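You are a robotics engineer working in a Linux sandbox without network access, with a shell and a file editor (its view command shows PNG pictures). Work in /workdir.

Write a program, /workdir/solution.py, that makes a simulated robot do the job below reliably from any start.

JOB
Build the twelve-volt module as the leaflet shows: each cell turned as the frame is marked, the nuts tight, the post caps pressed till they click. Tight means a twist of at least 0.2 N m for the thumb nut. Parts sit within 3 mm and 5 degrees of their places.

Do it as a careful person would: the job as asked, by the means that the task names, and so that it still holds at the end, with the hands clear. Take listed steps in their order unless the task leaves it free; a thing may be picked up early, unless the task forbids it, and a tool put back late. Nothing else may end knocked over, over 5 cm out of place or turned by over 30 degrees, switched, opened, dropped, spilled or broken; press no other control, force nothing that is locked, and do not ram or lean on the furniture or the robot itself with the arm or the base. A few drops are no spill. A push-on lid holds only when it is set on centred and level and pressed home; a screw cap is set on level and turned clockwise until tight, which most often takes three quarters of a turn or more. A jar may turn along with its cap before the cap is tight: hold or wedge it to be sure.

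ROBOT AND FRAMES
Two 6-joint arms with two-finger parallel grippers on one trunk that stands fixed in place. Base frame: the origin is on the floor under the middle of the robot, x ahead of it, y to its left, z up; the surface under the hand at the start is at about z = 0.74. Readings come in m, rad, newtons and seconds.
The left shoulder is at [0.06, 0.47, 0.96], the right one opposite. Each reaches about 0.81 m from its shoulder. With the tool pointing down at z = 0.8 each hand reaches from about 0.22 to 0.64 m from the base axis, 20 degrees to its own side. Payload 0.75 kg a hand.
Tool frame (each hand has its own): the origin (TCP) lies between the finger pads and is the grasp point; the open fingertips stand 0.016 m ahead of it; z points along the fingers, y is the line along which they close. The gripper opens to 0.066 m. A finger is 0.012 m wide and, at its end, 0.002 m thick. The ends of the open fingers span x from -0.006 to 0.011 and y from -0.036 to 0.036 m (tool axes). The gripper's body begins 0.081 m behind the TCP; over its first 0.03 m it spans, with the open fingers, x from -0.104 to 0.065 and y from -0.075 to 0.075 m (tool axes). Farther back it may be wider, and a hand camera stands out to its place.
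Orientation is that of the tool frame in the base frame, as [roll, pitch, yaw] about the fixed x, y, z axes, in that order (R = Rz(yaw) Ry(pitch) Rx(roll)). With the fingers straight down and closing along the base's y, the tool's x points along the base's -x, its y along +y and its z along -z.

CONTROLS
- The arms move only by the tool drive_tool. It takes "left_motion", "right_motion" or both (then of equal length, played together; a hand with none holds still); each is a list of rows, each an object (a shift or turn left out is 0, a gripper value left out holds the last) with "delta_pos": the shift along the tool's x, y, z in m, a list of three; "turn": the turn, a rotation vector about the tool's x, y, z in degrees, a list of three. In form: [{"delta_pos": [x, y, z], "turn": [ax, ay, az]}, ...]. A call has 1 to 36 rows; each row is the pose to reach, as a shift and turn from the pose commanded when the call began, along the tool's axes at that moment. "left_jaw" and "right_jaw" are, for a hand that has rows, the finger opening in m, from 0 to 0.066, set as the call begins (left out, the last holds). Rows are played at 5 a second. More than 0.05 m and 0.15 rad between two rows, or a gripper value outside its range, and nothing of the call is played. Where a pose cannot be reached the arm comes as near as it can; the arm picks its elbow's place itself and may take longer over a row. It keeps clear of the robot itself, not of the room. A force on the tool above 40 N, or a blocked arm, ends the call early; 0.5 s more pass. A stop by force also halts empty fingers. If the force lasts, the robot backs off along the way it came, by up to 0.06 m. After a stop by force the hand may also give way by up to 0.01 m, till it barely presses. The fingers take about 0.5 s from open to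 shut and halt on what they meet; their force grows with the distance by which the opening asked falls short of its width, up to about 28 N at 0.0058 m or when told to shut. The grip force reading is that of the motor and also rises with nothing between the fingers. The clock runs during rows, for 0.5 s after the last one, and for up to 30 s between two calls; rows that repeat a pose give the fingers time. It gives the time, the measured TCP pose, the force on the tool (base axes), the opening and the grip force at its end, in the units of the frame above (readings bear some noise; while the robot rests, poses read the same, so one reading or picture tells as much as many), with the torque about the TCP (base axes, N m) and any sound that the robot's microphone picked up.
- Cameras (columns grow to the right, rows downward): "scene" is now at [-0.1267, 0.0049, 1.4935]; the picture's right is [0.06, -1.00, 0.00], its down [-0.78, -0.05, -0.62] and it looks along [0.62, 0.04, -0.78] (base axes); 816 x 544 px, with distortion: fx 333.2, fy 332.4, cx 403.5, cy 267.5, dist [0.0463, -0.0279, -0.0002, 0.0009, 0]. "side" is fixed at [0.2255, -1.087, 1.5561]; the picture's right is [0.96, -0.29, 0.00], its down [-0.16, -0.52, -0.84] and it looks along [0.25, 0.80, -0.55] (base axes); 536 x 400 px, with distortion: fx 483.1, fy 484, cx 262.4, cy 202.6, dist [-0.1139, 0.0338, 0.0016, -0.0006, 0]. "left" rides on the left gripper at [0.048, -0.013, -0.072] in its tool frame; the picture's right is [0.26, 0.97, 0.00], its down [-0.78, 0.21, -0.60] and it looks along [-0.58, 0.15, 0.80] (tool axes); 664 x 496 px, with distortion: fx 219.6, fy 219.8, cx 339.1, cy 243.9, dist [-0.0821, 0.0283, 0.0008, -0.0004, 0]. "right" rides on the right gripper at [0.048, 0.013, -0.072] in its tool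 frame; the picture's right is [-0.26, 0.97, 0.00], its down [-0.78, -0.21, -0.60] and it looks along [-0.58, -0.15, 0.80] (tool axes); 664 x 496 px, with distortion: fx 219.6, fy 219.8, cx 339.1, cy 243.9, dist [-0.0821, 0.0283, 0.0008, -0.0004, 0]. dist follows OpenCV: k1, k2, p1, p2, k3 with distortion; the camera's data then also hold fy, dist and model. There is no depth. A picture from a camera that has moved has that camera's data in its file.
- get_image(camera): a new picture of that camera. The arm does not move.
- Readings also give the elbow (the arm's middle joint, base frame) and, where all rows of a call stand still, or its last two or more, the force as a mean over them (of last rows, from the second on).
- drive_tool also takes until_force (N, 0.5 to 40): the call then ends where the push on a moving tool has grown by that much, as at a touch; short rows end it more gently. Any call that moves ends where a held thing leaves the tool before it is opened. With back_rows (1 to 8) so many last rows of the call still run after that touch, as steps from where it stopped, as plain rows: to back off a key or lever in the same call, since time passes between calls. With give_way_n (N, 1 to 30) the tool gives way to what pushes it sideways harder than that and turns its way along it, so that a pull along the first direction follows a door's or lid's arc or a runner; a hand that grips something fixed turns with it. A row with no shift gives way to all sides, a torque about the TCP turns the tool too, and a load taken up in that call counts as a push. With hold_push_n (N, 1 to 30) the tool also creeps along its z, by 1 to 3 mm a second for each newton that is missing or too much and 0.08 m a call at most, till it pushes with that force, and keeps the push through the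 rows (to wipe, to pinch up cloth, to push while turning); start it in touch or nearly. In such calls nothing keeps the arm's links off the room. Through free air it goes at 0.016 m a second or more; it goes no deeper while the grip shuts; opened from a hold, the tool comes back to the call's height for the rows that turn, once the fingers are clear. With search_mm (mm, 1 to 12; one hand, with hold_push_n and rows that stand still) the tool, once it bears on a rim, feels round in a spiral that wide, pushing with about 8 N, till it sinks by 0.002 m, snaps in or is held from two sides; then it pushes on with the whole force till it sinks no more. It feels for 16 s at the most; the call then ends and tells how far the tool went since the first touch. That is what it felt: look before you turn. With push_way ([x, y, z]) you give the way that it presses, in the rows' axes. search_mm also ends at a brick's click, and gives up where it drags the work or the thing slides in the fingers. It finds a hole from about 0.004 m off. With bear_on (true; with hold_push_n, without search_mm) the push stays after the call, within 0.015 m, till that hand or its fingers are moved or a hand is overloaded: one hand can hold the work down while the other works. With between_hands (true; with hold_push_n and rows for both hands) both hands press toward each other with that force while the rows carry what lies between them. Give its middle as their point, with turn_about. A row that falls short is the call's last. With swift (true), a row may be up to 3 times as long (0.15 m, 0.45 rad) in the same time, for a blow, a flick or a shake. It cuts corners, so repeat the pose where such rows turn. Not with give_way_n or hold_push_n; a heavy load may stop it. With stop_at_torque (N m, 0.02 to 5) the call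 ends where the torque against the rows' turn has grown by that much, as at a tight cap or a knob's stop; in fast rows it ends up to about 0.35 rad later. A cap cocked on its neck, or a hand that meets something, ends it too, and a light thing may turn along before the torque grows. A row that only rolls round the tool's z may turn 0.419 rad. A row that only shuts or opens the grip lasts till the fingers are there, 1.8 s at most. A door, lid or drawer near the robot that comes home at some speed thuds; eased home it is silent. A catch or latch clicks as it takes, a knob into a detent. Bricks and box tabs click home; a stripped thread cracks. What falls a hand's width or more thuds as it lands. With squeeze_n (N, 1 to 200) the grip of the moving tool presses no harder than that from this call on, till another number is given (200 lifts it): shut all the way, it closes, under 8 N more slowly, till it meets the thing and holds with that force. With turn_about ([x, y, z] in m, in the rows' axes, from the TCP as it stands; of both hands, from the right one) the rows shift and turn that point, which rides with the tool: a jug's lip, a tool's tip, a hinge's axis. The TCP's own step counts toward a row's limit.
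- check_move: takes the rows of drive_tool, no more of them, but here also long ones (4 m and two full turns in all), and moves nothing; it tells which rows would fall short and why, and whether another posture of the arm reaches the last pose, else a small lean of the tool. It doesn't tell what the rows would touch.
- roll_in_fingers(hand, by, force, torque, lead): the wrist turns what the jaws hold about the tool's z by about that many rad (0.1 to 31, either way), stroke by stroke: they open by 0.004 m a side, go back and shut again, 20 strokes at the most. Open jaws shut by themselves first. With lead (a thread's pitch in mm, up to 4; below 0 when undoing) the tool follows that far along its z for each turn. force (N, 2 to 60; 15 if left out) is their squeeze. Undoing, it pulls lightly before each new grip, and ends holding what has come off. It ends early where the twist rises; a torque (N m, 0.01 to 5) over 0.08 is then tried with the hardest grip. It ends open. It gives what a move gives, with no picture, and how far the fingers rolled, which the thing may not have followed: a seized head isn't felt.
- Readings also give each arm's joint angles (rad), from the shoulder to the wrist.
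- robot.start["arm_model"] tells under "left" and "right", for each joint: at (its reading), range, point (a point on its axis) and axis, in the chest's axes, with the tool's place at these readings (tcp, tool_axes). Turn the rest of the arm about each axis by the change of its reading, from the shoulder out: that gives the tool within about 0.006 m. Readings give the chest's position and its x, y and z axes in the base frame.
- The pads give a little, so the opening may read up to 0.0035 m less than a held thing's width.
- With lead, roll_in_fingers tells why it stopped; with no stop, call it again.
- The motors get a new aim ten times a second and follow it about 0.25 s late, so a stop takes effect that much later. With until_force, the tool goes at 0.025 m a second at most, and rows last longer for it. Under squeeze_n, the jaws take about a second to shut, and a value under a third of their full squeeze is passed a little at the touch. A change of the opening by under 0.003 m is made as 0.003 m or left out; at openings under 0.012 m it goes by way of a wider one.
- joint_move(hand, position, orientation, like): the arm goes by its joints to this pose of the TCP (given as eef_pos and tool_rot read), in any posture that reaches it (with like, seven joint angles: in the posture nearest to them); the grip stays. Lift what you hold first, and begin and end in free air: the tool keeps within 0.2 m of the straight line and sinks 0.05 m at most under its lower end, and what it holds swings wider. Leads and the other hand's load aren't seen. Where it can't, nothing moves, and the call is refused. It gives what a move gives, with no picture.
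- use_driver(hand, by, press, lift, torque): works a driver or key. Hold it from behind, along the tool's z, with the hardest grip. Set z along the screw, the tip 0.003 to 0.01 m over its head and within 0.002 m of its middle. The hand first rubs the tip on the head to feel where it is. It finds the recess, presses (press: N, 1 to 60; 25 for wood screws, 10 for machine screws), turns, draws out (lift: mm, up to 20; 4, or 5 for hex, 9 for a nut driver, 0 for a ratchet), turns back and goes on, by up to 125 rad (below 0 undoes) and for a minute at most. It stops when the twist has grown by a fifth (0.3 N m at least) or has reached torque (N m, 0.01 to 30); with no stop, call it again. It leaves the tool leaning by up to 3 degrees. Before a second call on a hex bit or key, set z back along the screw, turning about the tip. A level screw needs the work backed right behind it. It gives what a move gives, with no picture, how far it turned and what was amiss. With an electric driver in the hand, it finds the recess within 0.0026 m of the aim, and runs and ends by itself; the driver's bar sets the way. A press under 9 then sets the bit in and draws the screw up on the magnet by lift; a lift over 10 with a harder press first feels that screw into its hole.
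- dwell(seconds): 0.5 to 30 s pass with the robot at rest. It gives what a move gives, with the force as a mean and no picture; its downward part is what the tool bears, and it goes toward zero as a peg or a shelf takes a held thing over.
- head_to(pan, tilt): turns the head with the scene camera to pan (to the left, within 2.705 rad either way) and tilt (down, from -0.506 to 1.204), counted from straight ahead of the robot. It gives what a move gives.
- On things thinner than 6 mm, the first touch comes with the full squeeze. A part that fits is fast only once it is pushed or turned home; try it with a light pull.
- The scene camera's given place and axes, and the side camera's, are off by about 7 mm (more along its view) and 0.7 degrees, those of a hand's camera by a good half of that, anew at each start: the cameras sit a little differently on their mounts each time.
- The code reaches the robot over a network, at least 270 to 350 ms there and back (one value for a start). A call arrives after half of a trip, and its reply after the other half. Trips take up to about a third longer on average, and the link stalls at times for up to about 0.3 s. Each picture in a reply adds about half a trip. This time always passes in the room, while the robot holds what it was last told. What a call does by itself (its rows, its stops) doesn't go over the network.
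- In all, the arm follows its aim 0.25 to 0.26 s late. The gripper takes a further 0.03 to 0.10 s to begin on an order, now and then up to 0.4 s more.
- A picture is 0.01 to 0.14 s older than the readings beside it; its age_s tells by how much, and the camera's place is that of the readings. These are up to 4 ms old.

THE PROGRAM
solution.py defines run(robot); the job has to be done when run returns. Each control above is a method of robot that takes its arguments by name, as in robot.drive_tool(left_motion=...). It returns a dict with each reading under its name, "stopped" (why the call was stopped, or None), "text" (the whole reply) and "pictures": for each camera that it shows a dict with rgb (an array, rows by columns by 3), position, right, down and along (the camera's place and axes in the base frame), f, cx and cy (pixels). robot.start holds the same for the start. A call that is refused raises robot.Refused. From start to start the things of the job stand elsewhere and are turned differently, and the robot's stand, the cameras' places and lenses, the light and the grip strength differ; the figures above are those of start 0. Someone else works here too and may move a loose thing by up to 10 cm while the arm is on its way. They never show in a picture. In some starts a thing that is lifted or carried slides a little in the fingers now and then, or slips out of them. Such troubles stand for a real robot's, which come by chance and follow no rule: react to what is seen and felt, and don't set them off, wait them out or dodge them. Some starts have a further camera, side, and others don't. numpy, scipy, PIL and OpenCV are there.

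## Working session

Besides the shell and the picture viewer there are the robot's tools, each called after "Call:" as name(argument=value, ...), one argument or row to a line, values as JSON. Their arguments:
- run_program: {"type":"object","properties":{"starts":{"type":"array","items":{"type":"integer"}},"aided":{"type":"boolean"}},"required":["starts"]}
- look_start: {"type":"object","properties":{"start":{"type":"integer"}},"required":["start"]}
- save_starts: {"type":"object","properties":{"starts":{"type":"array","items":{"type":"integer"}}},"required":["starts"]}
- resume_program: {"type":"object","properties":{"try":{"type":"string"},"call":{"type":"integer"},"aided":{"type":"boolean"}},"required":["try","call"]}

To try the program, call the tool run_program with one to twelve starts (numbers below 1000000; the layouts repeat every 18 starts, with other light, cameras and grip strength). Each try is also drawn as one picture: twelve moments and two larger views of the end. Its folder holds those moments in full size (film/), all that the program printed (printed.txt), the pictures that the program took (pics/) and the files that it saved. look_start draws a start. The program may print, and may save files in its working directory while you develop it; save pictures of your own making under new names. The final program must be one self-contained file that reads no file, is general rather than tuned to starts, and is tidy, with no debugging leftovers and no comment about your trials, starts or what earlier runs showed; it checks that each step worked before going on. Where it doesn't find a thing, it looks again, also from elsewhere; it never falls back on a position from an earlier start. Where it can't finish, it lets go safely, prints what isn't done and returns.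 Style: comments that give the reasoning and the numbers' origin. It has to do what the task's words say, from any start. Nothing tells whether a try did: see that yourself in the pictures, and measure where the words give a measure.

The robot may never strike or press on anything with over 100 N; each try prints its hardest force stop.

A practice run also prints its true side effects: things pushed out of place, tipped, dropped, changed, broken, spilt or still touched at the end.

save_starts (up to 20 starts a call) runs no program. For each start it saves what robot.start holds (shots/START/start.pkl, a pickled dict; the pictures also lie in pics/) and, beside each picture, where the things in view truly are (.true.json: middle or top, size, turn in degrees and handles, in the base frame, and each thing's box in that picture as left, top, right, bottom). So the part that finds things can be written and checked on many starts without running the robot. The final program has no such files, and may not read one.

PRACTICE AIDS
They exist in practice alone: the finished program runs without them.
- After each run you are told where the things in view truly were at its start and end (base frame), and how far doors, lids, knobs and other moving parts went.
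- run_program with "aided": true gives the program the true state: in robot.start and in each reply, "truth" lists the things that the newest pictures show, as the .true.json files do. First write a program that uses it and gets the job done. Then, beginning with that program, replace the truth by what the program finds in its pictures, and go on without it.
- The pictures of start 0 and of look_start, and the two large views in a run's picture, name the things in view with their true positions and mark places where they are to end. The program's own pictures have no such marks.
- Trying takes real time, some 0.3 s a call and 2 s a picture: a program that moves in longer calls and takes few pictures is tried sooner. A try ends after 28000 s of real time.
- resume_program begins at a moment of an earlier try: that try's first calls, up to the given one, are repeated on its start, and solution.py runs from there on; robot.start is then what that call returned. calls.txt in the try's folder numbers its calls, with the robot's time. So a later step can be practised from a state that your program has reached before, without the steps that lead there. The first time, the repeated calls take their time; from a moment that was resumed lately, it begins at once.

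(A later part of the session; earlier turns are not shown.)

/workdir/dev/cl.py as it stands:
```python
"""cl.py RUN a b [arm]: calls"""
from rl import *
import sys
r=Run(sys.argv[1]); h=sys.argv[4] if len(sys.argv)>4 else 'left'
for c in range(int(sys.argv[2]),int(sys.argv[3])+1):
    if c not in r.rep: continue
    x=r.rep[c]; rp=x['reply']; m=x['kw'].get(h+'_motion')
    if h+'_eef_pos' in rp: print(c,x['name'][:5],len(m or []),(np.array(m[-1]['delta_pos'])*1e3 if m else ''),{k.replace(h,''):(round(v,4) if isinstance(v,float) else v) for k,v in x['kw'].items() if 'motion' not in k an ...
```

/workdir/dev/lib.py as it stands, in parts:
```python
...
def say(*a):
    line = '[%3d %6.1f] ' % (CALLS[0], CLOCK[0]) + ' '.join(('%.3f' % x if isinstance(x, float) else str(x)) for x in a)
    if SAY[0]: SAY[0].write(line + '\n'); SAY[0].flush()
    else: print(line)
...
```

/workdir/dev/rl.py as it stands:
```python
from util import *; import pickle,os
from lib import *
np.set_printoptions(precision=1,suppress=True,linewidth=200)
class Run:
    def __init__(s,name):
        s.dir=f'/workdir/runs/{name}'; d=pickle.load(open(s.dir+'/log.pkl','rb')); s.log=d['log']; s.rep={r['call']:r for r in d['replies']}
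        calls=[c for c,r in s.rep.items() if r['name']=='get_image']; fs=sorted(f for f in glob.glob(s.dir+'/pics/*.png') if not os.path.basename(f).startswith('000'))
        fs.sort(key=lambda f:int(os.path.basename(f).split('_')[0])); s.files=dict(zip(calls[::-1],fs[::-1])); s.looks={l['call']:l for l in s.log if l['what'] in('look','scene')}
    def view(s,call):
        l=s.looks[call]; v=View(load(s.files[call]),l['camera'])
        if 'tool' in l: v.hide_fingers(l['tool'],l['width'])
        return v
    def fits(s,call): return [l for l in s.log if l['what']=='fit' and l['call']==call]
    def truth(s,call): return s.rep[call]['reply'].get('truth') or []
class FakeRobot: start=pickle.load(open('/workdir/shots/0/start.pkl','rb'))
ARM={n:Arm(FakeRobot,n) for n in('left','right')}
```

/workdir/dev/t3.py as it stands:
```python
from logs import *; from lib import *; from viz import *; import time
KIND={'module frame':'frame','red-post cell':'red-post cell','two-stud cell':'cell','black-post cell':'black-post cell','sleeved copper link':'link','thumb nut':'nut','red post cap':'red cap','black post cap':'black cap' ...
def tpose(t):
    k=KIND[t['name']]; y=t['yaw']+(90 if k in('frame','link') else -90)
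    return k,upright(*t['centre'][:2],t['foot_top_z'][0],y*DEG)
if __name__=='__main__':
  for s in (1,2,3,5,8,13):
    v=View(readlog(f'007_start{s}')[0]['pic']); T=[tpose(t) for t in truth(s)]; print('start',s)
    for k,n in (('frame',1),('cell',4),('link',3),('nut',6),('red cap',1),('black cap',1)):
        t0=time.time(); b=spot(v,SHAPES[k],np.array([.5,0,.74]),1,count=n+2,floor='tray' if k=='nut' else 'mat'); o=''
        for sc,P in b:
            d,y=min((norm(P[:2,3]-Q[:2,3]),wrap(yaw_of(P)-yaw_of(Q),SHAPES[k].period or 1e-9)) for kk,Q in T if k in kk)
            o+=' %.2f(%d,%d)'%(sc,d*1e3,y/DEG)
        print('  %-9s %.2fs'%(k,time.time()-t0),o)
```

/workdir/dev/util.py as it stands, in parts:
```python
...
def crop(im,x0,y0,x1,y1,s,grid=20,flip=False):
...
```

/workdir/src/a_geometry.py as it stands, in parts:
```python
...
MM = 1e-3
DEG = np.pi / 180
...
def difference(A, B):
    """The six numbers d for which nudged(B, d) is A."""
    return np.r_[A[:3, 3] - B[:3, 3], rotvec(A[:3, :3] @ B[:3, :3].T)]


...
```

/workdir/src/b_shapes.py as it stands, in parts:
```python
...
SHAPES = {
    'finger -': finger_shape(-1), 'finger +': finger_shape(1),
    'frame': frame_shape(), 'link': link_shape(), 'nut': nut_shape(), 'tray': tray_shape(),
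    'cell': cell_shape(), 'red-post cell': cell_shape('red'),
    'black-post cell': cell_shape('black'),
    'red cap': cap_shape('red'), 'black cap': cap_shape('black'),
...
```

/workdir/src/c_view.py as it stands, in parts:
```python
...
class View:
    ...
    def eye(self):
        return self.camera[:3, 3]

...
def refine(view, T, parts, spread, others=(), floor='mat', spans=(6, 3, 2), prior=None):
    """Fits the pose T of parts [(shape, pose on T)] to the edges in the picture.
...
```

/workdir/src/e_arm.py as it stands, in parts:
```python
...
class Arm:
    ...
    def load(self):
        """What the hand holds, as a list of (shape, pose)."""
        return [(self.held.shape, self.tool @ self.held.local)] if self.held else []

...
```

```bash
cd /workdir; cat dev/devtools.py dev/main1.py dev/full.py dev/ed.py dev/mk.py dev/t7.py; ls dev; ls -d /workdir/*
```

```text
# ---- development harness (prepended in dev builds only)
import pickle, time, os, sys, traceback
import numpy as np
np.set_printoptions(precision=2, suppress=True, linewidth=200)
LOG, CALLS, CLOCK, REPLIES = [], [0], [0.0], []
SAY = [None]
def say(*a):
    line = '[%3d %6.1f] ' % (CALLS[0], CLOCK[0]) + ' '.join(('%.3f' % x if isinstance(x, float) else str(x)) for x in a)
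    if SAY[0]: SAY[0].write(line + '\n'); SAY[0].flush()
    else: print(line)
class Spy:
    """Wraps the robot: counts calls, records replies."""
    def __init__(self, robot):
        self._robot, self.start, self.Refused = robot, robot.start, robot.Refused
        self.truth = robot.start.get('truth'); self.cpu = time.process_time()
    def __getattr__(self, name):
        if name.startswith('_'): raise AttributeError(name)
        f = getattr(self._robot, name)
        def call(**kw):
            think = time.process_time() - self.cpu
            r = f(**kw); CALLS[0] += 1; CLOCK[0] = r.get('time', CLOCK[0])
            slim = {k: v for k, v in r.items() if k not in ('pictures',)}
            slim['pictures'] = {c: {k: v for k, v in p.items() if k != 'rgb'} for c, p in (r.get('pictures') or {}).items()}
            REPLIES.append(dict(call=CALLS[0], name=name, kw=kw, reply=slim, think=think))
            if r.get('truth') and name == 'get_image': self.truth = r['truth']
            if r.get('stopped'): say('STOPPED', name, r['stopped'])
            extra = [l for l in r['text'].split('\n') if name != 'get_image' and not l.startswith(('time:', 'left_', 'right_', 'chest', 'head pan', 'left joints', 'right joints', 'truth', 'stops so far'))]
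            if extra: say('TEXT', name, ' | '.join(extra)[:700])
            self.cpu = time.process_time()
            return r
        return call
    def __getstate__(self): return {}
def dump():
    pickle.dump(dict(log=LOG, replies=REPLIES), open('log.pkl', 'wb'))
def names(bodies):
    n={id(s):k for k,s in SHAPES.items()}
    return [(n[id(s)],T) for s,T in bodies]
def snapshot(job):
    th=job.things()+[a.held for a in job.arms if a.held]
    ix=lambda t: None if t is None else th.index(t)
    return dict(things=[dict(t.__dict__) for t in th], frame=ix(job.frame), tray=ix(job.tray), loose=[ix(t) for t in job.loose], fitted=[ix(t) for t in job.fitted],
        job={k:v for k,v in job.__dict__.items() if k not in('robot','left','right','arms','frame','tray','loose','fitted')},
        arms=[({k:(v.__dict__ if k=='grasp' and v else v) for k,v in a.__dict__.items() if k not in('robot','held')},ix(a.held)) for a in job.arms], call=CALLS[0])
def restore(robot,d):
    job=Job.__new__(Job); job.robot=robot; job.__dict__.update(d['job']); th=[]
    for t in d['things']: x=Thing.__new__(Thing); x.__dict__.update(t); th.append(x); x.__dict__.setdefault('floor','tray' if x.kind=='nut' and x.place[1]<-.03 else 'mat')
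    g=lambda i: None if i is None else th[i]
    job.frame,job.tray,job.loose,job.fitted=g(d['frame']),g(d['tray']),[g(i) for i in d['loose']],[g(i) for i in d['fitted']]; arms=[]
    for a,h in d['arms']: x=Arm.__new__(Arm); x.__dict__.update(a); x.robot=robot; x.held=g(h); x.__dict__.setdefault('clicks',0); x.__dict__.setdefault('grasp',None); arms.append(x)
    for x in arms:
        if x.grasp: g=Grasp.__new__(Grasp); g.__dict__.update(x.grasp); x.grasp=g
    job.left,job.right=job.arms=tuple(arms); CALLS[0]=d['call']
    return job
def checkpoint(job,tag):
    if not SAY[0]: return
    pickle.dump(snapshot(job),open('ck_%d.pkl'%CALLS[0],'wb')); say('CHECKPOINT',tag,len(job.fitted))
def truth_now(job,kinds=None):
    return [(t['name'][:9],t['centre'],t['yaw'],t['tilt']) for t in job.robot.truth or [] if not kinds or any(k in t['name'] for k in kinds)]
RESUME=None
def harness(robot,body):
    import base64,zlib
    SAY[0]=open('say.txt','w'); spy=Spy(robot)
    try:
        job=restore(spy,pickle.loads(zlib.decompress(base64.b64decode(RESUME)))) if RESUME else Job(spy)
        if RESUME and 'left_eef_pos' in robot.start:
            for a in job.arms: a.note(robot.start)
        body(job); print('ended well at',CLOCK[0],CALLS[0])
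    except BaseException as e:
        say(traceback.format_exc()); print('FAILED',repr(e)[:200],CLOCK[0],CALLS[0])
    dump()
def run(robot): harness(robot,Job.build)
def sub(f,a,b):
    f='/workdir/'+f; s=open(f).read(); assert s.count(a)==1,(f,a,s.count(a)); open(f,'w').write(s.replace(a,b))
def between(f,a,b,new):
    f='/workdir/'+f; s=open(f).read(); assert s.count(a)==1,(f,a,s.count(a)); i=s.index(a); j=s.index(b,i) if b else len(s); open(f,'w').write(s[:i]+new+s[j:])
"""mk.py RUN CKCALL body.py [aimcall]: dev solution that resumes from a checkpoint (embedded)."""
import sys,pickle,base64,subprocess,zlib
run,ck,body=sys.argv[1:4]
d=pickle.load(open(f'/workdir/runs/{run}/ck_{ck}.pkl','rb'))
if len(sys.argv)>4:
    c=int(sys.argv[4]); L=pickle.load(open(f'/workdir/runs/{run}/log.pkl','rb'))['log']
    for k,n in enumerate(('left','right')):
        f=[l for l in L if l['what']=='follow' and l['arm']==n and l['call']<=c]
        if f: d['arms'][k][0]['aim']=f[-1]['aim']
    d['call']=c
open('/tmp/ck.py','w').write('\nRESUME=%r\n'%base64.b64encode(zlib.compress(pickle.dumps(d))).decode())
subprocess.run(['python3','/workdir/build.py','dev','/workdir/dev/main1.py','/tmp/ck.py',body])
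from t6 import *
import lib,sys
out=[]
lib.say=lambda *a: None
class Dry(Job):
    def take(s,arm,thing,grasp,fine=False): s.loose.remove(thing); arm.held=thing; thing.local=inv(grasp.local); out.append('%s%d:%s'%(arm.name[0],pitch(grasp)+.5,thing.kind[:5]))
    def set_down(s,arm,spot,grasp): t=arm.held; arm.held=None; t.T=spot; s.loose.append(t); out[-1]+='>(%d,%d)'%tuple(spot[:2,3]*100+.5)
    def draw(s,arm,thing,grasp,way): out.append('%s%d:%s(%d,%d)~(%d,%d)'%(arm.name[0],pitch(grasp)+.5,thing.kind[:5],*thing.place[:2]*100+.5,*way[-1][:2,3]*100+.5)); thing.T=way[-1]
    def drag(s,arm,grasp,way): s.set_frame(way[-1]); out.append('DRAG%s%d(%d,%d)'%(arm.name[0],pitch(grasp)+.5,*way[-1][:2,3]*100+.5))
if __name__=='__main__':
  for s in map(int,sys.argv[1:]) if sys.argv[1:] else range(18):
    b=world(s,Dry); t0=time.time(); out.clear()
    b.area=np.array([[-1,0,.29 if s%2 else .25],[1,0,-.95],[0,1,-.62],[0,-1,-.7]])
    try:
        for kind,seat in STEPS:
            b.slide_frame(); b.fetch(kind); t=b.left.held; b.left.held=None; t.local=seat; t.T=b.frame.T@seat; b.fitted.append(t); out[-1]='|' if kind in CELLS else ''
    except Setback as e: out.append('FAIL '+str(e))
    print(s,'%.1fs'%(time.time()-t0),' '.join(o for o in out if o and not('nut' in o or 'link' in o) or 'FAIL' in o),set(o.split('>')[1] for o in out if '>' in o and ('nut' in o or 'link' in o)),flush=True)
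an1.py
an10.py
an11.py
an2.py
an3.py
an4.py
an5.py
an6.py
an7.py
an8.py
an9.py
ba_cell.py
ba_finger.py
ba_frame.py
base0.py
bm1.py
cl.py
devtools.py
ed.py
ev.py
exp1.py
exp10.py
exp2.py
exp3.py
exp4.py
exp5.py
exp6.py
exp7.py
exp8.py
exp9.py
finger.pkl
finger2.pkl
fit_finger.py
fit_finger2.py
fl.py
fl2.py
full.py
he1.pkl
he1.py
he2.py
he3.py
he4.py
kin0.py
lib.py
logs.py
main1.py
mk.py
mont.py
mv.py
nut1.py
nut2.py
nut3.py
play1.py
play2.py
rl.py
sl.sh
small_items.pkl
t1.py
t2.py
t3.py
t4.py
t5.py
t6.py
t7.py
tr.py
tune.py
tune2.py
tune3.py
tune_frame.py
tune_small.py
util.py
v1.py
v2.py
v3.py
viz.py
/workdir/build.py
/workdir/dev
/workdir/pics
/workdir/runs
/workdir/shots
/workdir/solution.py
/workdir/src
/workdir/start0
/workdir/summ.py
```

```bash
cd /workdir/dev; ls ../runs | tail -15; cat sl.sh; tail -30 ../runs/023_start3/say.txt | cut -c1-220; python3 - <<'E'
import pickle
d=pickle.load(open('/workdir/runs/023_start3/log.pkl','rb'))
r=[x for x in d['replies'] if x['name']=='joint_move'][0]
print(r['reply'].keys()); print(r['reply']['text'])
for a,b in zip(d['replies'],d['replies'][1:]):
    if b['name']=='joint_move': print(b['call'],b['reply']['time']-a['reply'].get('time',0))
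E
```

```text
020_start0
021_start0
022_start0
023_start1
023_start10
023_start11
023_start12
023_start2
023_start3
023_start4
023_start5
023_start6
023_start7
023_start8
023_start9
#!/bin/bash
# sl.sh RUN a b : say lines between calls
awk -v a=$2 -v b=$3 '{c=substr($0,2,4)+0; if ($0 ~ /^\[/ && c>=a && c<=b) print}' /workdir/runs/$1/say.txt | grep -v "seen\|brass\|CHECKPOINT\|TEXT.*stopped" | cut -c1-${4:-170}
[700 1444.9]    turn 0.370 -0.020 0.023 32.900
[701 1446.0]    turn 0.424 -0.010 0.023 33.300
[702 1447.0]    turn 0.483 0.000 0.023 32.600
[703 1448.1]    turn 0.546 -0.020 0.023 33.000
[704 1449.3]    turn 0.603 -0.020 0.023 32.900
[705 1450.3]    turn 0.657 0.130 0.023 33.100
[706 1451.4]    turn 0.701 0.380 0.023 32.700
[706 1451.4]    tight 0.045 4
[709 1455.5]    direct frame 0.099 586 [ 0.75  1.22  0.39 -0.03  0.26 -1.97]
[709 1455.5]    spot 0.030 0.336 0.127 567 [-23.69   3.14   3.07  -0.23   0.72  -1.12]
[709 1455.5]    spot 0.140 0.391 0.077 677 [ 55.54 -71.5    0.57   0.12   0.17 130.62]
[709 1455.5]    spot 0.140 0.339 0.156 391 [-39.8   45.74   0.76  -0.52   0.25  32.62]
[709 1455.5]    spot 0.140 0.285 0.060 598 [69.2  60.88  0.26  0.05  0.2   9.12]
[709 1455.5]    spot 0.140 0.284 0.064 439 [ -61.84 -121.85    0.98    0.38    0.29  -72.21]
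[709 1455.5] Traceback (most recent call last):
  File "solution.py", line 1952, in harness
    body(job); print('ended well at',CLOCK[0],CALLS[0])
    ~~~~^^^^^
  File "solution.py", line 1917, in build
    self.inspect(thing)
    ~~~~~~~~~~~~^^^^^^^
  File "solution.py", line 1800, in inspect
    self.find_frame(arm, view)
    ~~~~~~~~~~~~~~~^^^^^^^^^^^
  File "solution.py", line 1232, in find_frame
    fit = self.search(arm, view, self.frame, self.module(), others)
  File "solution.py", line 1219, in search
    raise Setback(f'the {thing.kind} is not to be seen')
<run_path>.Setback: the frame is not to be seen

dict_keys(['stopped', 'text', 'time', 'left_eef_pos', 'left_tool_rot', 'left_force', 'left_moment', 'left_width', 'left_gripper_force', 'left_joint angles', 'left_elbow', 'right_eef_pos', 'right_tool_rot', 'right_force', 'right_moment', 'right_width', 'right_gripper_force', 'right_joint angles', 'right_elbow', 'chest position', 'chest axes', 'head pan, tilt', 'truth', 'pictures'])
time: 2.5
left_eef_pos: [0.2517, 0.5499, 1.0466]
left_tool_rot: [-3.131, -0.017, 3.141]
left_force: [6.4, 3.4, 4.0]
left_moment: [-0.1, 0.21, 0.02]
left_width: 0.066
left_gripper_force: 0.1
left_joint angles: [-0.396, -0.487, 0.0, 2.08, 0.002, 1.569, -0.396]
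left_elbow: [-0.021, 0.436, 1.253]
right_eef_pos: [0.3609, -0.2112, 1.0537]
right_tool_rot: [-3.136, -0.007, -3.14]
right_force: [2.9, 2.6, 3.0]
right_moment: [-0.14, 0.22, -0.01]
right_width: 0.066
right_gripper_force: 0.2
right_joint angles: [0.71, 0.133, 0.0, 1.424, 0.0, 1.593, 0.709]
right_elbow: [0.1351, -0.406, 1.249]
chest position: [-0.0001, 0.0001, 0.9601]
chest axes: [[1.0, 0.0, 0.0], [0.0, 1.0, 0.0], [0.0, 0.0, 1.0]]
head pan, tilt: [-0.129, 0.653]
2 2.3
5 12.4
18 2.0
```

```bash
cd /workdir/dev; ./sl.sh 023_start3 670 700 200; python3 cl.py 023_start3 684 698 | cut -c1-220
```

```text
[673 1395.7]    turn 2.769 0.030 0.024 11.900
[674 1399.7] STOPPED drive_tool stopped in row 16 (left hand): the arm was blocked (hand on something outside); the commanded pose is now the measured one
[674 1399.7]    regrip [-2.95  2.71  0.45]
[681 1414.7]    turn 2.761 0.060 0.024 12.900
[682 1418.2]    regrip [-2.27 15.2   4.53]
[689 1429.1] STOPPED drive_tool stopped in row 7 (left hand): the torque grew by the amount asked; the commanded pose is now the measured one
[689 1429.1]    turn 1.071 0.020 0.023 32.600
[691 1433.1]    regrip [ 2.52  4.21 -0.29]
[699 1443.8]    turn 0.313 -0.070 0.023 33.200
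[700 1444.9]    turn 0.370 -0.020 0.023 32.900
684 drive 2 [-2.2 -1.8  0.1] {} [419.6 146.7 861.3] [179.   -2.  123.1] [-7.1, 10.7, 2.2] 0.01 0.0312 
685 drive 2 [-1.5 -1.6 -0.2] {} [420.8 143.5 861. ] [178.9  -1.4 122.9] [0.2, 4.8, 2.6] 0.05 0.0312 
686 drive 3 [  1.7  -1.6 -16.7] {} [420.2 143.5 860.9] [178.9  -1.  122.6] [16.8, -9.0, -4.1] -0.09 0.0315 
687 drive 3 [ 1.8 -2.  16.7] {} [419.7 144.1 861.4] [179.   -1.5 123.1] [0.1, 9.0, -3.2] -0.11 0.0319 
688 drive 1 [ 1.3  7.4 -8.2] {} [420.  144.7 861.3] [179.   -1.6 123.3] [8.8, -6.5, 1.0] 0.0 0.0311 
689 drive 7 [0. 0. 0.] {'stop_at_torque': 0.2, '_jaw': 0.0} [418.9 147.3 861.6] [-178.8   -2.    75.7] [-1.1, 1.9, -0.3] 0.02 0.0232  row 7 (left hand): the torque grew by the amount 
690 drive 1 [-3.5  0.3 -7.3] {} [419.  147.3 861.5] [-178.9   -1.9   75.6] [7.7, -4.5, 4.0] 0.09 0.0232 
691 drive 5 [0. 0. 0.] {'_jaw': 0.031} [420.6 145.6 861.4] [179.   -1.2 122.7] [8.3, -4.6, -2.0] -0.02 0.0317 
692 drive 3 [-4.7 -9.7  8.1] {} [420.5 144.3 861.7] [178.8  -1.  122.9] [-3.5, 13.9, -2.4] -0.02 0.0321 
693 drive 3 [-1.2 -3.6 -0.1] {} [420.1 143.1 861.7] [178.8  -1.  122.1] [-4.0, 13.0, -3.8] -0.06 0.0322 
694 drive 2 [-0.2 -1.  -0. ] {} [420.5 142.4 861.8] [179.   -1.4 122.2] [-3.2, 13.5, -2.9] -0.12 0.0324 
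695 drive 3 [ -2.1  -0.2 -17. ] {} [420.8 140.9 861.6] [178.9  -0.6 122.3] [16.3, -4.3, -4.6] -0.06 0.0322 
696 drive 3 [ 3.4 -1.6 16.9] {} [420.5 140.7 863.2] [179.   -0.8 122.3] [2.4, 9.1, -2.9] -0.12 0.0325 
697 drive 1 [-0.7  7.5 -9.6] {} [420.7 140.8 863.2] [179.   -0.8 122.3] [6.0, 2.8, -4.6] -0.01 0.0322 
698 drive 2 [0. 0. 0.] {'_jaw': 0.0} [423.7 143.2 863.6] [178.7  -0.7 122.3] [6.2, 2.1, 0.7] -0.04 0.0232 
```

```bash
cd /workdir/dev; python3 cl.py 023_start3 660 683 | cut -c1-200; ./sl.sh 023_start3 660 673 200
```

```text
660 drive 5 [0. 0. 0.] {} [416.6 143.3 867.5] [179.5   0.3 -21.1] [-1.8, 0.6, 8.4] 0.01 0.0233 
661 drive 1 [  1.    1.9 -12.7] {} [416.5 143.3 867.5] [179.5   0.3 -21.4] [2.0, -2.4, -0.9] -0.05 0.0232 
662 drive 16 [0. 0. 0.] {'_jaw': 0.031} [415.9 143.7 866.7] [179.4  -0.1 -61.2] [7.7, -5.9, 0.3] -0.06 0.0312 
663 drive 16 [0. 0. 0.] {'_jaw': 0.0215} [416.1 143.4 866.9] [179.4   0.2 -20.9] [2.2, -0.9, -0.4] 0.1 0.0237 
664 drive 16 [0. 0. 0.] {'_jaw': 0.031} [415.2 143.5 867. ] [179.2   0.  -61.4] [5.9, -4.1, -0.2] -0.01 0.0307 
665 drive 16 [0. 0. 0.] {'_jaw': 0.0215} [415.7 143.4 867.1] [179.4   0.3 -20.9] [-0.5, -0.7, 0.4] -0.01 0.0237 
666 drive 16 [0. 0. 0.] {'_jaw': 0.031} [415.2 143.8 867.7] [179.2   0.  -61.4] [-3.4, 1.9, -1.9] 0.0 0.0307 
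667 drive 3 [-1.2  1.9  7.3] {} [413.9 144.5 868.8] [-179.8    1.3  -62.8] [-8.7, 8.8, 0.8] 0.1 0.0307 
668 drive 3 [ 2.9 -1.6  0.8] {} [416.1 142.8 869.3] [-179.3    0.6  -63.1] [-4.8, 4.2, 1.3] 0.02 0.0307 
669 drive 2 [-4.7 -3.7  1.2] {} [417.2 147.3 866.3] [-179.4    1.6  -62.7] [-9.1, 8.7, 0.2] 0.01 0.0307 
670 drive 2 [ 4.5  4.7 -0.1] {} [415.2 143.4 866.6] [-179.3    1.3  -62.7] [-8.0, 7.4, 1.0] -0.08 0.0307 
671 drive 2 [-7.5 -1.9  5.5] {} [415.6 146.6 863.5] [-179.6    1.4  -62.8] [2.2, -2.7, 2.9] 0.01 0.0307 
672 drive 1 [  3.   -0.4 -10.1] {} [415.6 147.1 863.1] [-179.5    1.5  -62.8] [-1.1, 1.2, -1.3] -0.01 0.0307 
673 drive 16 [0. 0. 0.] {'_jaw': 0.0215} [414.8 143.8 863.1] [-179.     0.5  -21.9] [2.0, -3.1, 0.4] 0.03 0.0237 
674 drive 16 [0. 0. 0.] {'_jaw': 0.031} [413.2 147.6 867.2] [ 178.5    1.8 -129.6] [0.1, 0.9, 1.2] -0.05 0.0307  row 16 (left hand): the arm was blocked (hand on 
675 drive 11 [ 0.2 -7.1 -0.2] {} [413.8 133.4 869.2] [-179.    -0.5  -66.9] [-0.3, -1.5, -3.0] -0.18 0.031 
676 drive 4 [-12.   -6.2   2.4] {} [413.9 134.5 871.7] [-179.3   -0.2  -64.3] [2.0, -11.2, -5.6] -0.41 0.031 
677 drive 3 [-7.7 -0.6  6.2] {} [414.1 134.8 871.7] [-179.3   -0.2  -64. ] [18.9, -30.1, 5.5] -0.41 0.0311 
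678 drive 3 [-3.2 -2.4  2.1] {} [415.6 157.8 866.4] [-179.4    3.2  -60.9] [0.6, -1.5, 3.1] -0.03 0.0307 
679 drive 4 [13.1  5.2 -5.1] {} [416.5 153.2 866.1] [-179.5    2.7  -61.6] [-7.6, 9.9, 1.3] 0.05 0.031 
680 drive 1 [-8.4 -4.9 -7.6] {} [415.4 155.7 865.3] [-179.6    3.3  -61.2] [2.9, -4.0, -2.2] -0.01 0.0307 
681 drive 16 [0. 0. 0.] {'_jaw': 0.0215} [415.6 154.9 866.2] [-177.6    2.   -20.9] [9.8, -8.8, -2.5] 0.06 0.0238 
682 drive 9 [0. 0. 0.] {'_jaw': 0.031} [415.8 156.6 866.4] [179.3  -3.3 123.9] [4.4, -3.6, -1.3] 0.01 0.0307 
683 drive 4 [-14.2  -8.3  11.9] {} [419.  148.3 862.2] [178.9  -2.1 123.6] [-7.3, 10.0, 1.5] 0.01 0.0311 
[660 1360.9]    turn 2.776 0.010 0.023 32.800
[662 1366.3]    regrip [-0.07 -1.12  0.17]
[663 1370.4]    turn 2.774 0.100 0.024 12.000
[664 1374.7]    regrip [-0.77 -1.32  0.47]
[665 1379.2]    turn 2.774 -0.010 0.024 11.800
[666 1383.4]    regrip [-0.77 -1.02  1.17]
[673 1395.7]    turn 2.769 0.030 0.024 11.900
```

```bash
cd /workdir/dev; cat rl.py an10.py an11.py an8.py ev.py
```

```text
from util import *; import pickle,os
from lib import *
np.set_printoptions(precision=1,suppress=True,linewidth=200)
class Run:
    def __init__(s,name):
        s.dir=f'/workdir/runs/{name}'; d=pickle.load(open(s.dir+'/log.pkl','rb')); s.log=d['log']; s.rep={r['call']:r for r in d['replies']}
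        calls=[c for c,r in s.rep.items() if r['name']=='get_image']; fs=sorted(f for f in glob.glob(s.dir+'/pics/*.png') if not os.path.basename(f).startswith('000'))
        fs.sort(key=lambda f:int(os.path.basename(f).split('_')[0])); s.files=dict(zip(calls[::-1],fs[::-1])); s.looks={l['call']:l for l in s.log if l['what'] in('look','scene')}
    def view(s,call):
        l=s.looks[call]; v=View(load(s.files[call]),l['camera'])
        if 'tool' in l: v.hide_fingers(l['tool'],l['width'])
        return v
    def fits(s,call): return [l for l in s.log if l['what']=='fit' and l['call']==call]
    def truth(s,call): return s.rep[call]['reply'].get('truth') or []
class FakeRobot: start=pickle.load(open('/workdir/shots/0/start.pkl','rb'))
ARM={n:Arm(FakeRobot,n) for n in('left','right')}
import re,glob,sys,numpy as np,collections
np.set_printoptions(precision=2,suppress=True,linewidth=200)
D=collections.defaultdict(list)
for d in sorted(glob.glob(f'/workdir/runs/{sys.argv[1]}*')):
    for l in open(d+'/say.txt'):
        m=re.match(r'\[ *(\d+).*inspect (.*?) ([\d.]+) (\d+) \[(.*)\]',l)
        if m: D[m.group(2).split()[-1]].append(np.r_[float(m.group(3)),int(m.group(4)),np.array(m.group(5).split(),float)])
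for k,v in D.items():
    X=np.array(v); print(k,len(X)); print(np.percentile(X,[0,50,100],axis=0))
from rl import *
import re,sys
for d in sorted(glob.glob(f'/workdir/runs/{sys.argv[1]}*'),key=lambda d:int(d.split('start')[-1])):
    n=d.split('/')[-1]; r=Run(n); L=open(d+'/say.txt').read().split('\n'); seq=[]; out=[]; g=0
    for l in L:
        m=re.match(r'\[ *(\d+) +[\d.]+\] +(.*)',l)
        if not m: continue
        c,t=int(m.group(1)),m.group(2)
        if 'torque grew' in t and t.startswith('STOP'): seq.append('|')
        elif t.startswith('turn') and seq: seq.append('%d'%(float(t.split()[2])*100)); g=t.split()[4][:2]
        elif t.startswith('tight'):
            cc=min(k for k in r.looks if k>c); T=r.truth(cc); P=r.looks[cc]['tool'][:3,3]
            nut=min([x for x in T if 'thumb' in x['name']],key=lambda x:norm(np.array(x['centre'])-P)); cell=min([x for x in T if 'cell' in x['name']],key=lambda x:norm(np.array(x['centre'])-P))
            out.append('  %4.0f z%d run%d: %s'%(wrap((nut['yaw']-cell['yaw'])*DEG,np.pi)/DEG,nut['centre'][2]*1e3+.5,float(t.split()[1])*100,' '.join(seq))); seq=[]
    print(n,g); print('\n'.join(out))
import re,glob,sys,numpy as np,collections
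np.set_printoptions(precision=1,suppress=True,linewidth=200)
D=collections.defaultdict(list)
for d in sorted(glob.glob(f'/workdir/runs/{sys.argv[1]}*')):
    first=True
    for l in open(d+'/say.txt'):
        if 'shut' in l: first=True
        m=re.match(r'\[ *(\d+).*held (.*?) ([\d.]+) (\d+) \[(.*)\]',l)
        if m:
            k=m.group(2).split()[-1]; D[k,first].append((d.split('start')[-1],int(m.group(1)),float(m.group(3)),np.array(m.group(5).split(),float))); first=False
for k,v in sorted(D.items()):
    X=np.array([x[3] for x in v]); S=np.array([x[2] for x in v]); med=np.median(X,0); mad=1.48*np.median(np.abs(X-med),0)
    print(k,len(v),'med',med,'mad',mad,'support',np.percentile(S,[0,5,50]))
    for s,c,sup,x in v:
        if (np.abs(x-med)>np.maximum(4*mad,[2.5,1.5,2.5,1.5,3,1.5])).any(): print('     ',s,c,sup,x)
"""ev.py RUNPREFIX : notable events per start"""
import sys,glob,re
for d in sorted(glob.glob(f'/workdir/runs/{sys.argv[1]}*'),key=lambda d:(d.split('_start')[0],int(d.split('start')[-1]))):
    L=open(d+'/say.txt').read().split('\n'); out=[]; ctx=''
    for l in L:
        m=re.match(r'\[ *(\d+) +[\d.]+\] +(.*)',l)
        if not m: continue
        c,t=m.groups()
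        if t.startswith(('take','carry','draw ','drag')): ctx=re.sub(r' *[\[\d].*','',t)
        if t.startswith('STOPPED') and 'torque grew' not in t and 'it sank' not in t: out.append(f'{c} {ctx}: '+re.sub(r'STOPPED drive_tool stopped in |\(the readings.*|; the commanded.*','',t))
        elif t.startswith('SETBACK'): out.append(f'{c} {ctx}: {t[8:110]}')
        elif t.startswith('searched'): out.append(f'{c} {ctx[5:]} {t[:13]}')
        elif t.startswith('TEXT') and 'heard' in t and 'snap' not in t: out.append(f'{c} {ctx}: '+re.search(r'heard: [^|]*',t).group(0))
        elif t.startswith('NOTE'): out.append(f'{c} {t[5:120]}')
    print(d.split('/')[-1],'|',' | '.join(out),'|',open(d+'/printed.txt').read().strip().split('\n')[-1][:80] if len(sys.argv)>2 else '')
```

```bash
cd /workdir/dev; cat > an12.py <<'E'
"""inspect replays with a constrained prior; and turns until first stop"""
from rl import *
import re,sys,collections
D=collections.defaultdict(list); TURNS=[]
for d in sorted(glob.glob(f'/workdir/runs/{sys.argv[1]}*'),key=lambda d:int(d.split('start')[-1])):
    n=d.split('/')[-1]; r=Run(n); L=open(d+'/say.txt').read().split('\n'); cnt=0
    for l in L:
        m=re.match(r'\[ *(\d+) +[\d.]+\] +(.*)',l)
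        if not m: continue
        c,t=int(m.group(1)),m.group(2)
        if t.startswith('found'): cnt=0; first=True
        if t.startswith('turn'): cnt+=1
        if 'torque grew' in t and t.startswith('STOP') and first: TURNS.append(cnt); first=False
        if t.startswith('inspect'):
            f=[f for f in r.fits(c) if f['kind']!='frame'][-1]; v=r.view(c)
            others=[(SHAPES[k],T) for k,T in f['others']]
            res=[]
            for sp in ([2,2,2,2,2,2],[.6,.6,4,.7,.7,2]):
                fit=refine(v,f['prior'],[(SHAPES[f['kind']],np.eye(4))],np.array(sp)*[MM,MM,MM,DEG,DEG,DEG],others)
                res+=[fit.support,*difference(fit.T,f['prior'])[:3]*1e3]
            D[f['kind'].split()[-1]].append(res)
for k,v in D.items(): print(k,len(v)); print(np.percentile(v,[0,10,50,90,100],axis=0).round(2))
print(sorted(TURNS))
E
python3 an12.py 023
```

```text
cell 40
[[ 0.8 -1.3 -1.8 -0.2  0.8 -0.5 -0.4 -0.3]
 [ 0.8 -0.8 -0.8 -0.1  0.8 -0.3 -0.3 -0.2]
 [ 0.9 -0.1  0.   0.1  0.9 -0.1 -0.  -0. ]
 [ 0.9  1.6  0.8  0.4  0.9  0.5  0.2  0.1]
 [ 1.   2.3  1.1  0.7  1.   0.6  0.2  0.2]]
link 30
[[ 0.8 -1.1 -1.8  0.1  0.8 -1.1 -1.5  0.6]
 [ 0.8 -0.2 -1.4  0.5  0.8 -0.2 -1.2  0.9]
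 [ 0.8  0.9 -0.7  1.4  0.8  0.7 -0.6  1.7]
 [ 0.9  1.3  0.1  2.3  0.9  1.2  0.2  2.6]
 [ 0.9  1.7  0.4  2.6  0.9  1.4  0.4  3. ]]
nut 53
[[ 0.6 -0.9 -1.9 -0.8  0.6 -0.6 -1.2 -0.5]
 [ 0.7 -0.6 -0.7  0.2  0.7 -0.2 -0.5  0.4]
 [ 0.8 -0.  -0.2  1.   0.8 -0.  -0.1  1.3]
 [ 0.9  0.5  0.6  2.4  0.8  0.5  0.3  2.4]
 [ 0.9  1.   0.9  3.6  0.9  0.7  0.8  3. ]]
cap 32
[[ 0.7 -0.8 -1.2 -2.   0.7 -0.6 -0.8 -1.3]
 [ 0.7 -0.4 -0.8 -1.4  0.8 -0.4 -0.7 -1. ]
 [ 0.9 -0.1 -0.   1.3  0.9  0.   0.   1.4]
 [ 0.9  0.3  0.4  3.8  0.9  0.3  0.3  3.9]
 [ 0.9  0.5  0.8  4.5  0.9  0.5  0.7  4.7]]
[5, 15, 16, 16, 16, 16, 16, 16, 16, 16, 16, 16, 16, 16, 16, 16, 16, 16, 16, 16, 16, 16, 16, 16, 16, 16, 16, 16, 16, 16, 16, 16, 16, 16, 16, 16, 16, 16, 16, 16, 16, 16, 16, 16, 16, 16, 16, 16, 17, 17, 17, 17, 18, 18]
```

```bash
cd /workdir/dev; cat t6.py; python3 ev.py 023 x | cut -c1-700; grep -v "seen\|brass\|direct\|learn\|fingers" ../runs/023_start2/say.txt | head -60 | cut -c1-200
```

```text
from t3 import *; import lib
class R:
    def __init__(s,st): s.start=st
def world(s,cls=None):
    st=pickle.load(open(f'../shots/{s}/start.pkl','rb')); b=(cls or Handling)(R(st)); T=[Thing(*tpose(t)) for t in truth(s)]
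    b.frame=[t for t in T if t.kind=='frame'][0]; b.loose=[t for t in T if t.kind!='frame']
    N=np.array([t.place for t in T if t.kind=='nut']); y=[yaw_of(t.T) for t in T if t.kind=='nut'][0]
    b.tray=Thing('tray',upright(*N.mean(0)[:2],TABLE,wrap(y,np.pi/2)))
    b.area=mat_area(View(st['pictures']['scene']))
    return b
def pitch(g): return np.degrees(np.arccos(-g.local[2,2]))
if __name__=='__main__':
  for s in range(18):
    b=world(s); t0=time.time(); o=''
    for t in b.things(b.tray):
        G=[(a.name[0],b.plan_grasp(a,t)) for a in b.arms]; G=[(n,g) for n,g in G if g]
        o+=' %s:%s'%(t.kind[0]+('c' if 'cap' in t.kind else ''),'/'.join('%s%d%s'%(n,pitch(g)+.5,'' if abs(g.cost-pitch(g))<1 else '+%d'%(g.cost-pitch(g)+.5)) for n,g in G) or 'NONE(%.2f,%.2f,%d)'%(*t.place[:2],yaw_of(t.T)/DEG))
    print(s,'%.1fs'%(time.time()-t0),o)
023_start1 | 268 take link: row 8 (left hand): the held thing left the tool | 268 take link: Setback('the left arm stopped: stopped in row 8 (left hand): the held thing left the tool; the command | 297 link searched 2.71 | ended well at 1811.1 908
023_start2 | 96 drag right: row 22 (right hand): the force on the tool passed its limit at 40 N  | 126 drag left: Setback('neither hand gets at the red-post cell') | 134 drag left: Setback('neither hand gets at the red-post cell') | 135 drag left: Setback('neither hand gets at the red-post cell') | 136 drag left: Setback('neither hand gets at the red-post cell') | 137 drag left: Setback('neither hand gets at the red-post cell') | 138 drag left: Setback('neither hand gets at the red-post cell') | 139 drag left: Setback('neither hand gets at the red-post cell') | 140 drag left: Setback('neither hand gets at the red-post cell') | FAILED Setback('neither hand gets at the red-post cell') 273.2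 14
023_start3 | 56 drag left: Moved('the frame stands elsewhere') | 82 draw red-post cell left: Moved('the red-post cell stands elsewhere') | 84 draw red-post cell left: Moved('the red-post cell stands elsewhere') | 86 draw red-post cell left: Moved('the red-post cell stands elsewhere') | 674 take nut: row 16 (left hand): the arm was blocked (hand on something outside) | FAILED Setback('the frame is not to be seen') 1455.5 709
023_start4 | 246 link searched 8.40 | 247 take link: Setback('the link does not go down on its seat') | 283 carry link right: row 7 (right hand): the held thing left the tool | 283 carry link right: Setback('the right arm stopped: stopped in row 7 (right hand): the held thing left the tool; the comma | 313 take link: row 7 (left hand): the held thing left the tool | 313 take link: Setback('the left arm stopped: stopped in row 7 (left hand): the held thing left the tool; the command | ended well at 1938.5 980
023_start5 | 35 carry black cap left: Moved('the black cap stands elsewhere') | ended well at 1720.7 876
023_start6 | 61 drag right: row 29 (right hand): the force on the tool passed its limit at 40 N  | 428 nut searched 4.97 | FAILED Setback('the nut does not come tight') 1179.8 553
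023_start7 | 83 carry cell left: row 7 (left hand): the held thing left the tool | 83 carry cell left: Setback('the left arm stopped: stopped in row 7 (left hand): the held thing left the tool; the command | 124 take red-post cell: Setback('the frame is not to be seen') | ended well at 1953.6 1018
023_start8 | 85 drag right: row 23 (right hand): the force on the tool passed its limit at 40 N  | 122 drag right: row 5 (right hand): the force on the tool passed its limit at 41 N  | 268 black-post cell searched 28.3 | 269 take black-post cell: Setback('the black-post cell does not go down on its seat') | 428 take nut: Moved('the nut stands elsewhere') | ended well at 1966.3 1010
023_start9 | 62 drag right: row 28 (right hand): the force on the tool passed its limit at 40 N  | 727 nut searched 5.82 | ended well at 1959.9 1014
023_start10 | 73 drag right: row 23 (right hand): the force on the tool passed its limit at 40 N  | 131 draw cell left: Setback('neither hand gets at the red-post cell') | 189 red-post cell searched 36.2 | 189 take red-post cell: Setback('the red-post cell does not go down on its seat') | 208 take red-post cell: row 10 (left hand): the held thing left the tool | 208 take red-post cell: Setback('the left arm stopped: stopped in row 10 (left hand): the held thing left the tool; the comman | 225 take red-post cell: row 13 (left hand): the held thing left the tool | 225 take red-post cell: Setback('the left arm stopped: stopped in row 13 (left hand): the held thing left the tool; the comman | 25
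023_start11 | 67 carry black cap left: Moved('the black cap stands elsewhere') | 98 drag right: row 26 (right hand): the force on the tool passed its limit at 40 N  | ended well at 1906.0 954
023_start12 |  | ended well at 1764.3 913
[ 31   62.7] offsets [-12.98   0.94  -0.15  27.73  -3.67 -37.1 ] [ 11.57   1.29   1.59 -43.99   5.82  24.79] [3.22 3.73 6.59 3.93 5.24 9.15 3.24 3.97 6.42 3.39 4.59 8.86 1.5  1.62 7.44]
[ 31   62.7] shift [4.84 9.78 0.  ]
[ 31   62.7] slide [562.39 -86.16 740.37] -> [435. 170. 740.] 29 ['cell', 'cell', 'red cap', 'black cap', 'red cap', 'black cap']
[ 31   62.7] draw cell left 0 [483.31 127.97 740.  ] -> [460. 140. 740.]
[ 36   72.6]    at grasp cell [ 1.07  0.04  1.48 -0.1  -0.24 -0.26]
[ 37   74.1]    shut 0.034 32.900
[ 38   77.2]    drawn [ 2.67 -1.65 -0.59 -0.34 -0.87 -0.14]
[ 41   82.3] slide [562.39 -86.16 740.37] -> [435. 170. 740.] 29 ['cell', 'red cap', 'black cap', 'cell', 'red cap', 'black cap']
[ 41   82.3] carry cell left 0 [524.99 212.12 740.  ] -> [540. 320. 740.]
[ 46   90.0]    at grasp cell [ 0.26  0.13  0.05 -0.17 -0.02 -0.07]
[ 47   91.5]    shut 0.034 32.800
[ 49   96.7]    held cell 0.966 145 [-0.36 -0.05 -0.05 -0.1  -0.08 -0.  ]
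[ 50   98.8]    set down cell [-0.5   1.15 -0.69  0.12 -0.01  0.18]
[ 53  103.0] slide [562.39 -86.16 740.37] -> [435. 170. 740.] 29 ['red cap', 'black cap', 'cell', 'red cap', 'black cap']
[ 53  103.0] carry red cap left 15 [402.79 -54.81 740.  ] -> [320. 360. 740.]
[ 58  113.2]    at grasp red cap [-0.44 -0.99  1.27 -0.23  0.04  0.19]
[ 59  114.6]    shut 0.021 33.100
[ 61  122.1]    held red cap 0.905 42 [-1.3   0.01  1.74  0.04  1.34 -0.01]
[ 62  124.2]    set down red cap [ 0.19 -1.37 -0.91 -0.28 -0.12 -0.04]
[ 64  128.1] slide [562.39 -86.16 740.37] -> [435. 170. 740.] 29 ['black cap', 'cell', 'black cap']
[ 64  128.1] carry black cap left 35 [ 387.94 -145.22  740.  ] -> [360. 400. 740.]
[ 69  138.9]    at grasp black cap [ 0.65  0.27  1.02  0.04 -0.09  0.3 ]
[ 70  140.4]    shut 0.022 33.200
[ 73  150.1]    held black cap 1.000 42 [-0.01  0.05  0.3  -0.08  0.48  0.06]
[ 74  152.1]    set down black cap [-2.55 -0.54 -1.18  0.14  0.22 -0.05]
[ 76  156.5] slide [562.39 -86.16 740.37] -> [435. 170. 740.] 29 ['cell']
[ 76  156.5] carry cell left 0 [462.67 138.35 740.  ] -> [320. 260. 740.]
[ 81  167.8]    at grasp cell [ 0.48  0.72 -0.43  0.35  0.24 -0.11]
[ 82  169.3]    shut 0.034 33.300
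[ 84  177.2]    held cell 0.890 146 [-0.57  0.08  0.28 -0.1  -0.66 -0.12]
[ 85  179.2]    set down cell [-0.21 -0.49 -0.75 -0.12 -0.03 -0.03]
[ 88  183.8] slide [562.39 -86.16 740.37] -> [435. 170. 740.] 29 []
[ 88  183.8] drag right 25 [435.    27.69 740.  ]
[ 94  197.2]    at grasp frame [ 0.63 -0.25  0.09  0.19 -0.05  0.12]
[ 95  198.7]    shut 0.011 32.800
[ 96  203.9] STOPPED drive_tool stopped in row 22 (right hand): the force on the tool passed its limit at 40 N (the readings are from after the stop); the commanded pose is now the measured one
[ 96  203.9] TEXT drive_tool stopped in row 22 (right hand): the force on the tool passed its limit at 40 N (the readings are from after the stop); the commanded pose is now the measured one
[ 96  203.9]    lag [-17.58 112.46   4.43   2.72  -0.51   3.31] 0.011
[ 97  204.9]    lag [-17.56 112.55   4.25   2.57  -0.49   3.23] 0.011
[100  208.4]    spot 0.030 0.602 0.856 418 [ 7.71 -0.5   0.9   0.33  0.57  0.55]
[100  208.4] slide [460.1  -86.86 740.85] -> [435. 170. 740.] 19 []
[100  208.4] drag left 50 [437.79 141.46 740.  ]
[108  226.6]    at grasp frame [ 0.86 -0.31  1.33 -0.23  0.03  0.38]
[109  228.1]    shut 0.011 32.700
[110  234.8]    lag [12.9  16.38  2.44 -0.11 -0.71  3.46] 0.011
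[111  235.8]    lag [12.9  16.08  2.45 -0.04 -0.73  3.44] 0.011
[114  239.2] slide [425.64 125.53 739.84] -> [435. 180. 740.] 5 []
[114  239.2] drag left 0 [435. 180. 740.]
[119  249.0]    at grasp frame [ 0.16  0.75 -1.07  0.52 -0.01  0.01]
[120  250.4]    shut 0.011 32.800
[121  252.7]    lag [10.72 14.16  2.49  0.74 -0.4   1.16] 0.011
[123  255.6]    lag [ -9.16 -17.47   2.34  -0.38  -0.62   0.3 ] 0.011
[126  259.7] SETBACK Setback('neither hand gets at the red-post cell')
[126  259.7] CHECKPOINT setback 0
[134  273.2] SETBACK Setback('neither hand gets at the red-post cell')
[134  273.2] CHECKPOINT setback 0
[135  273.2] SETBACK Setback('neither hand gets at the red-post cell')
[135  273.2] CHECKPOINT setback 0
[136  273.2] SETBACK Setback('neither hand gets at the red-post cell')
[136  273.2] CHECKPOINT setback 0
```

```bash
cd /workdir; ls runs/023_start2 runs/023_start2/film | head -40; ls runs/023_start2/pics | tail -5
```

```text
runs/023_start2:
calls.txt
ck_126.pkl
ck_134.pkl
ck_135.pkl
ck_136.pkl
ck_137.pkl
ck_138.pkl
ck_139.pkl
ck_140.pkl
film
film.png
log.pkl
pics
printed.txt
say.txt
solution.py

runs/023_start2/film:
00_0s.png
01_21s.png
02_46s.png
03_74s.png
04_91s.png
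05_115s.png
06_149s.png
07_187s.png
08_221s.png
09_274s.png
10_290s.png
11_310s.png
168_scene.png
169_scene.json
169_scene.png
170_scene.json
170_scene.png
```

```bash
cd /workdir; python3 -c "
from PIL import Image
im=Image.open('runs/023_start2/pics/170_scene.png'); im.crop((150,60,650,400)).resize((1000,680),Image.LANCZOS).save('/tmp/v.png')"
```

```text
(no output)
```

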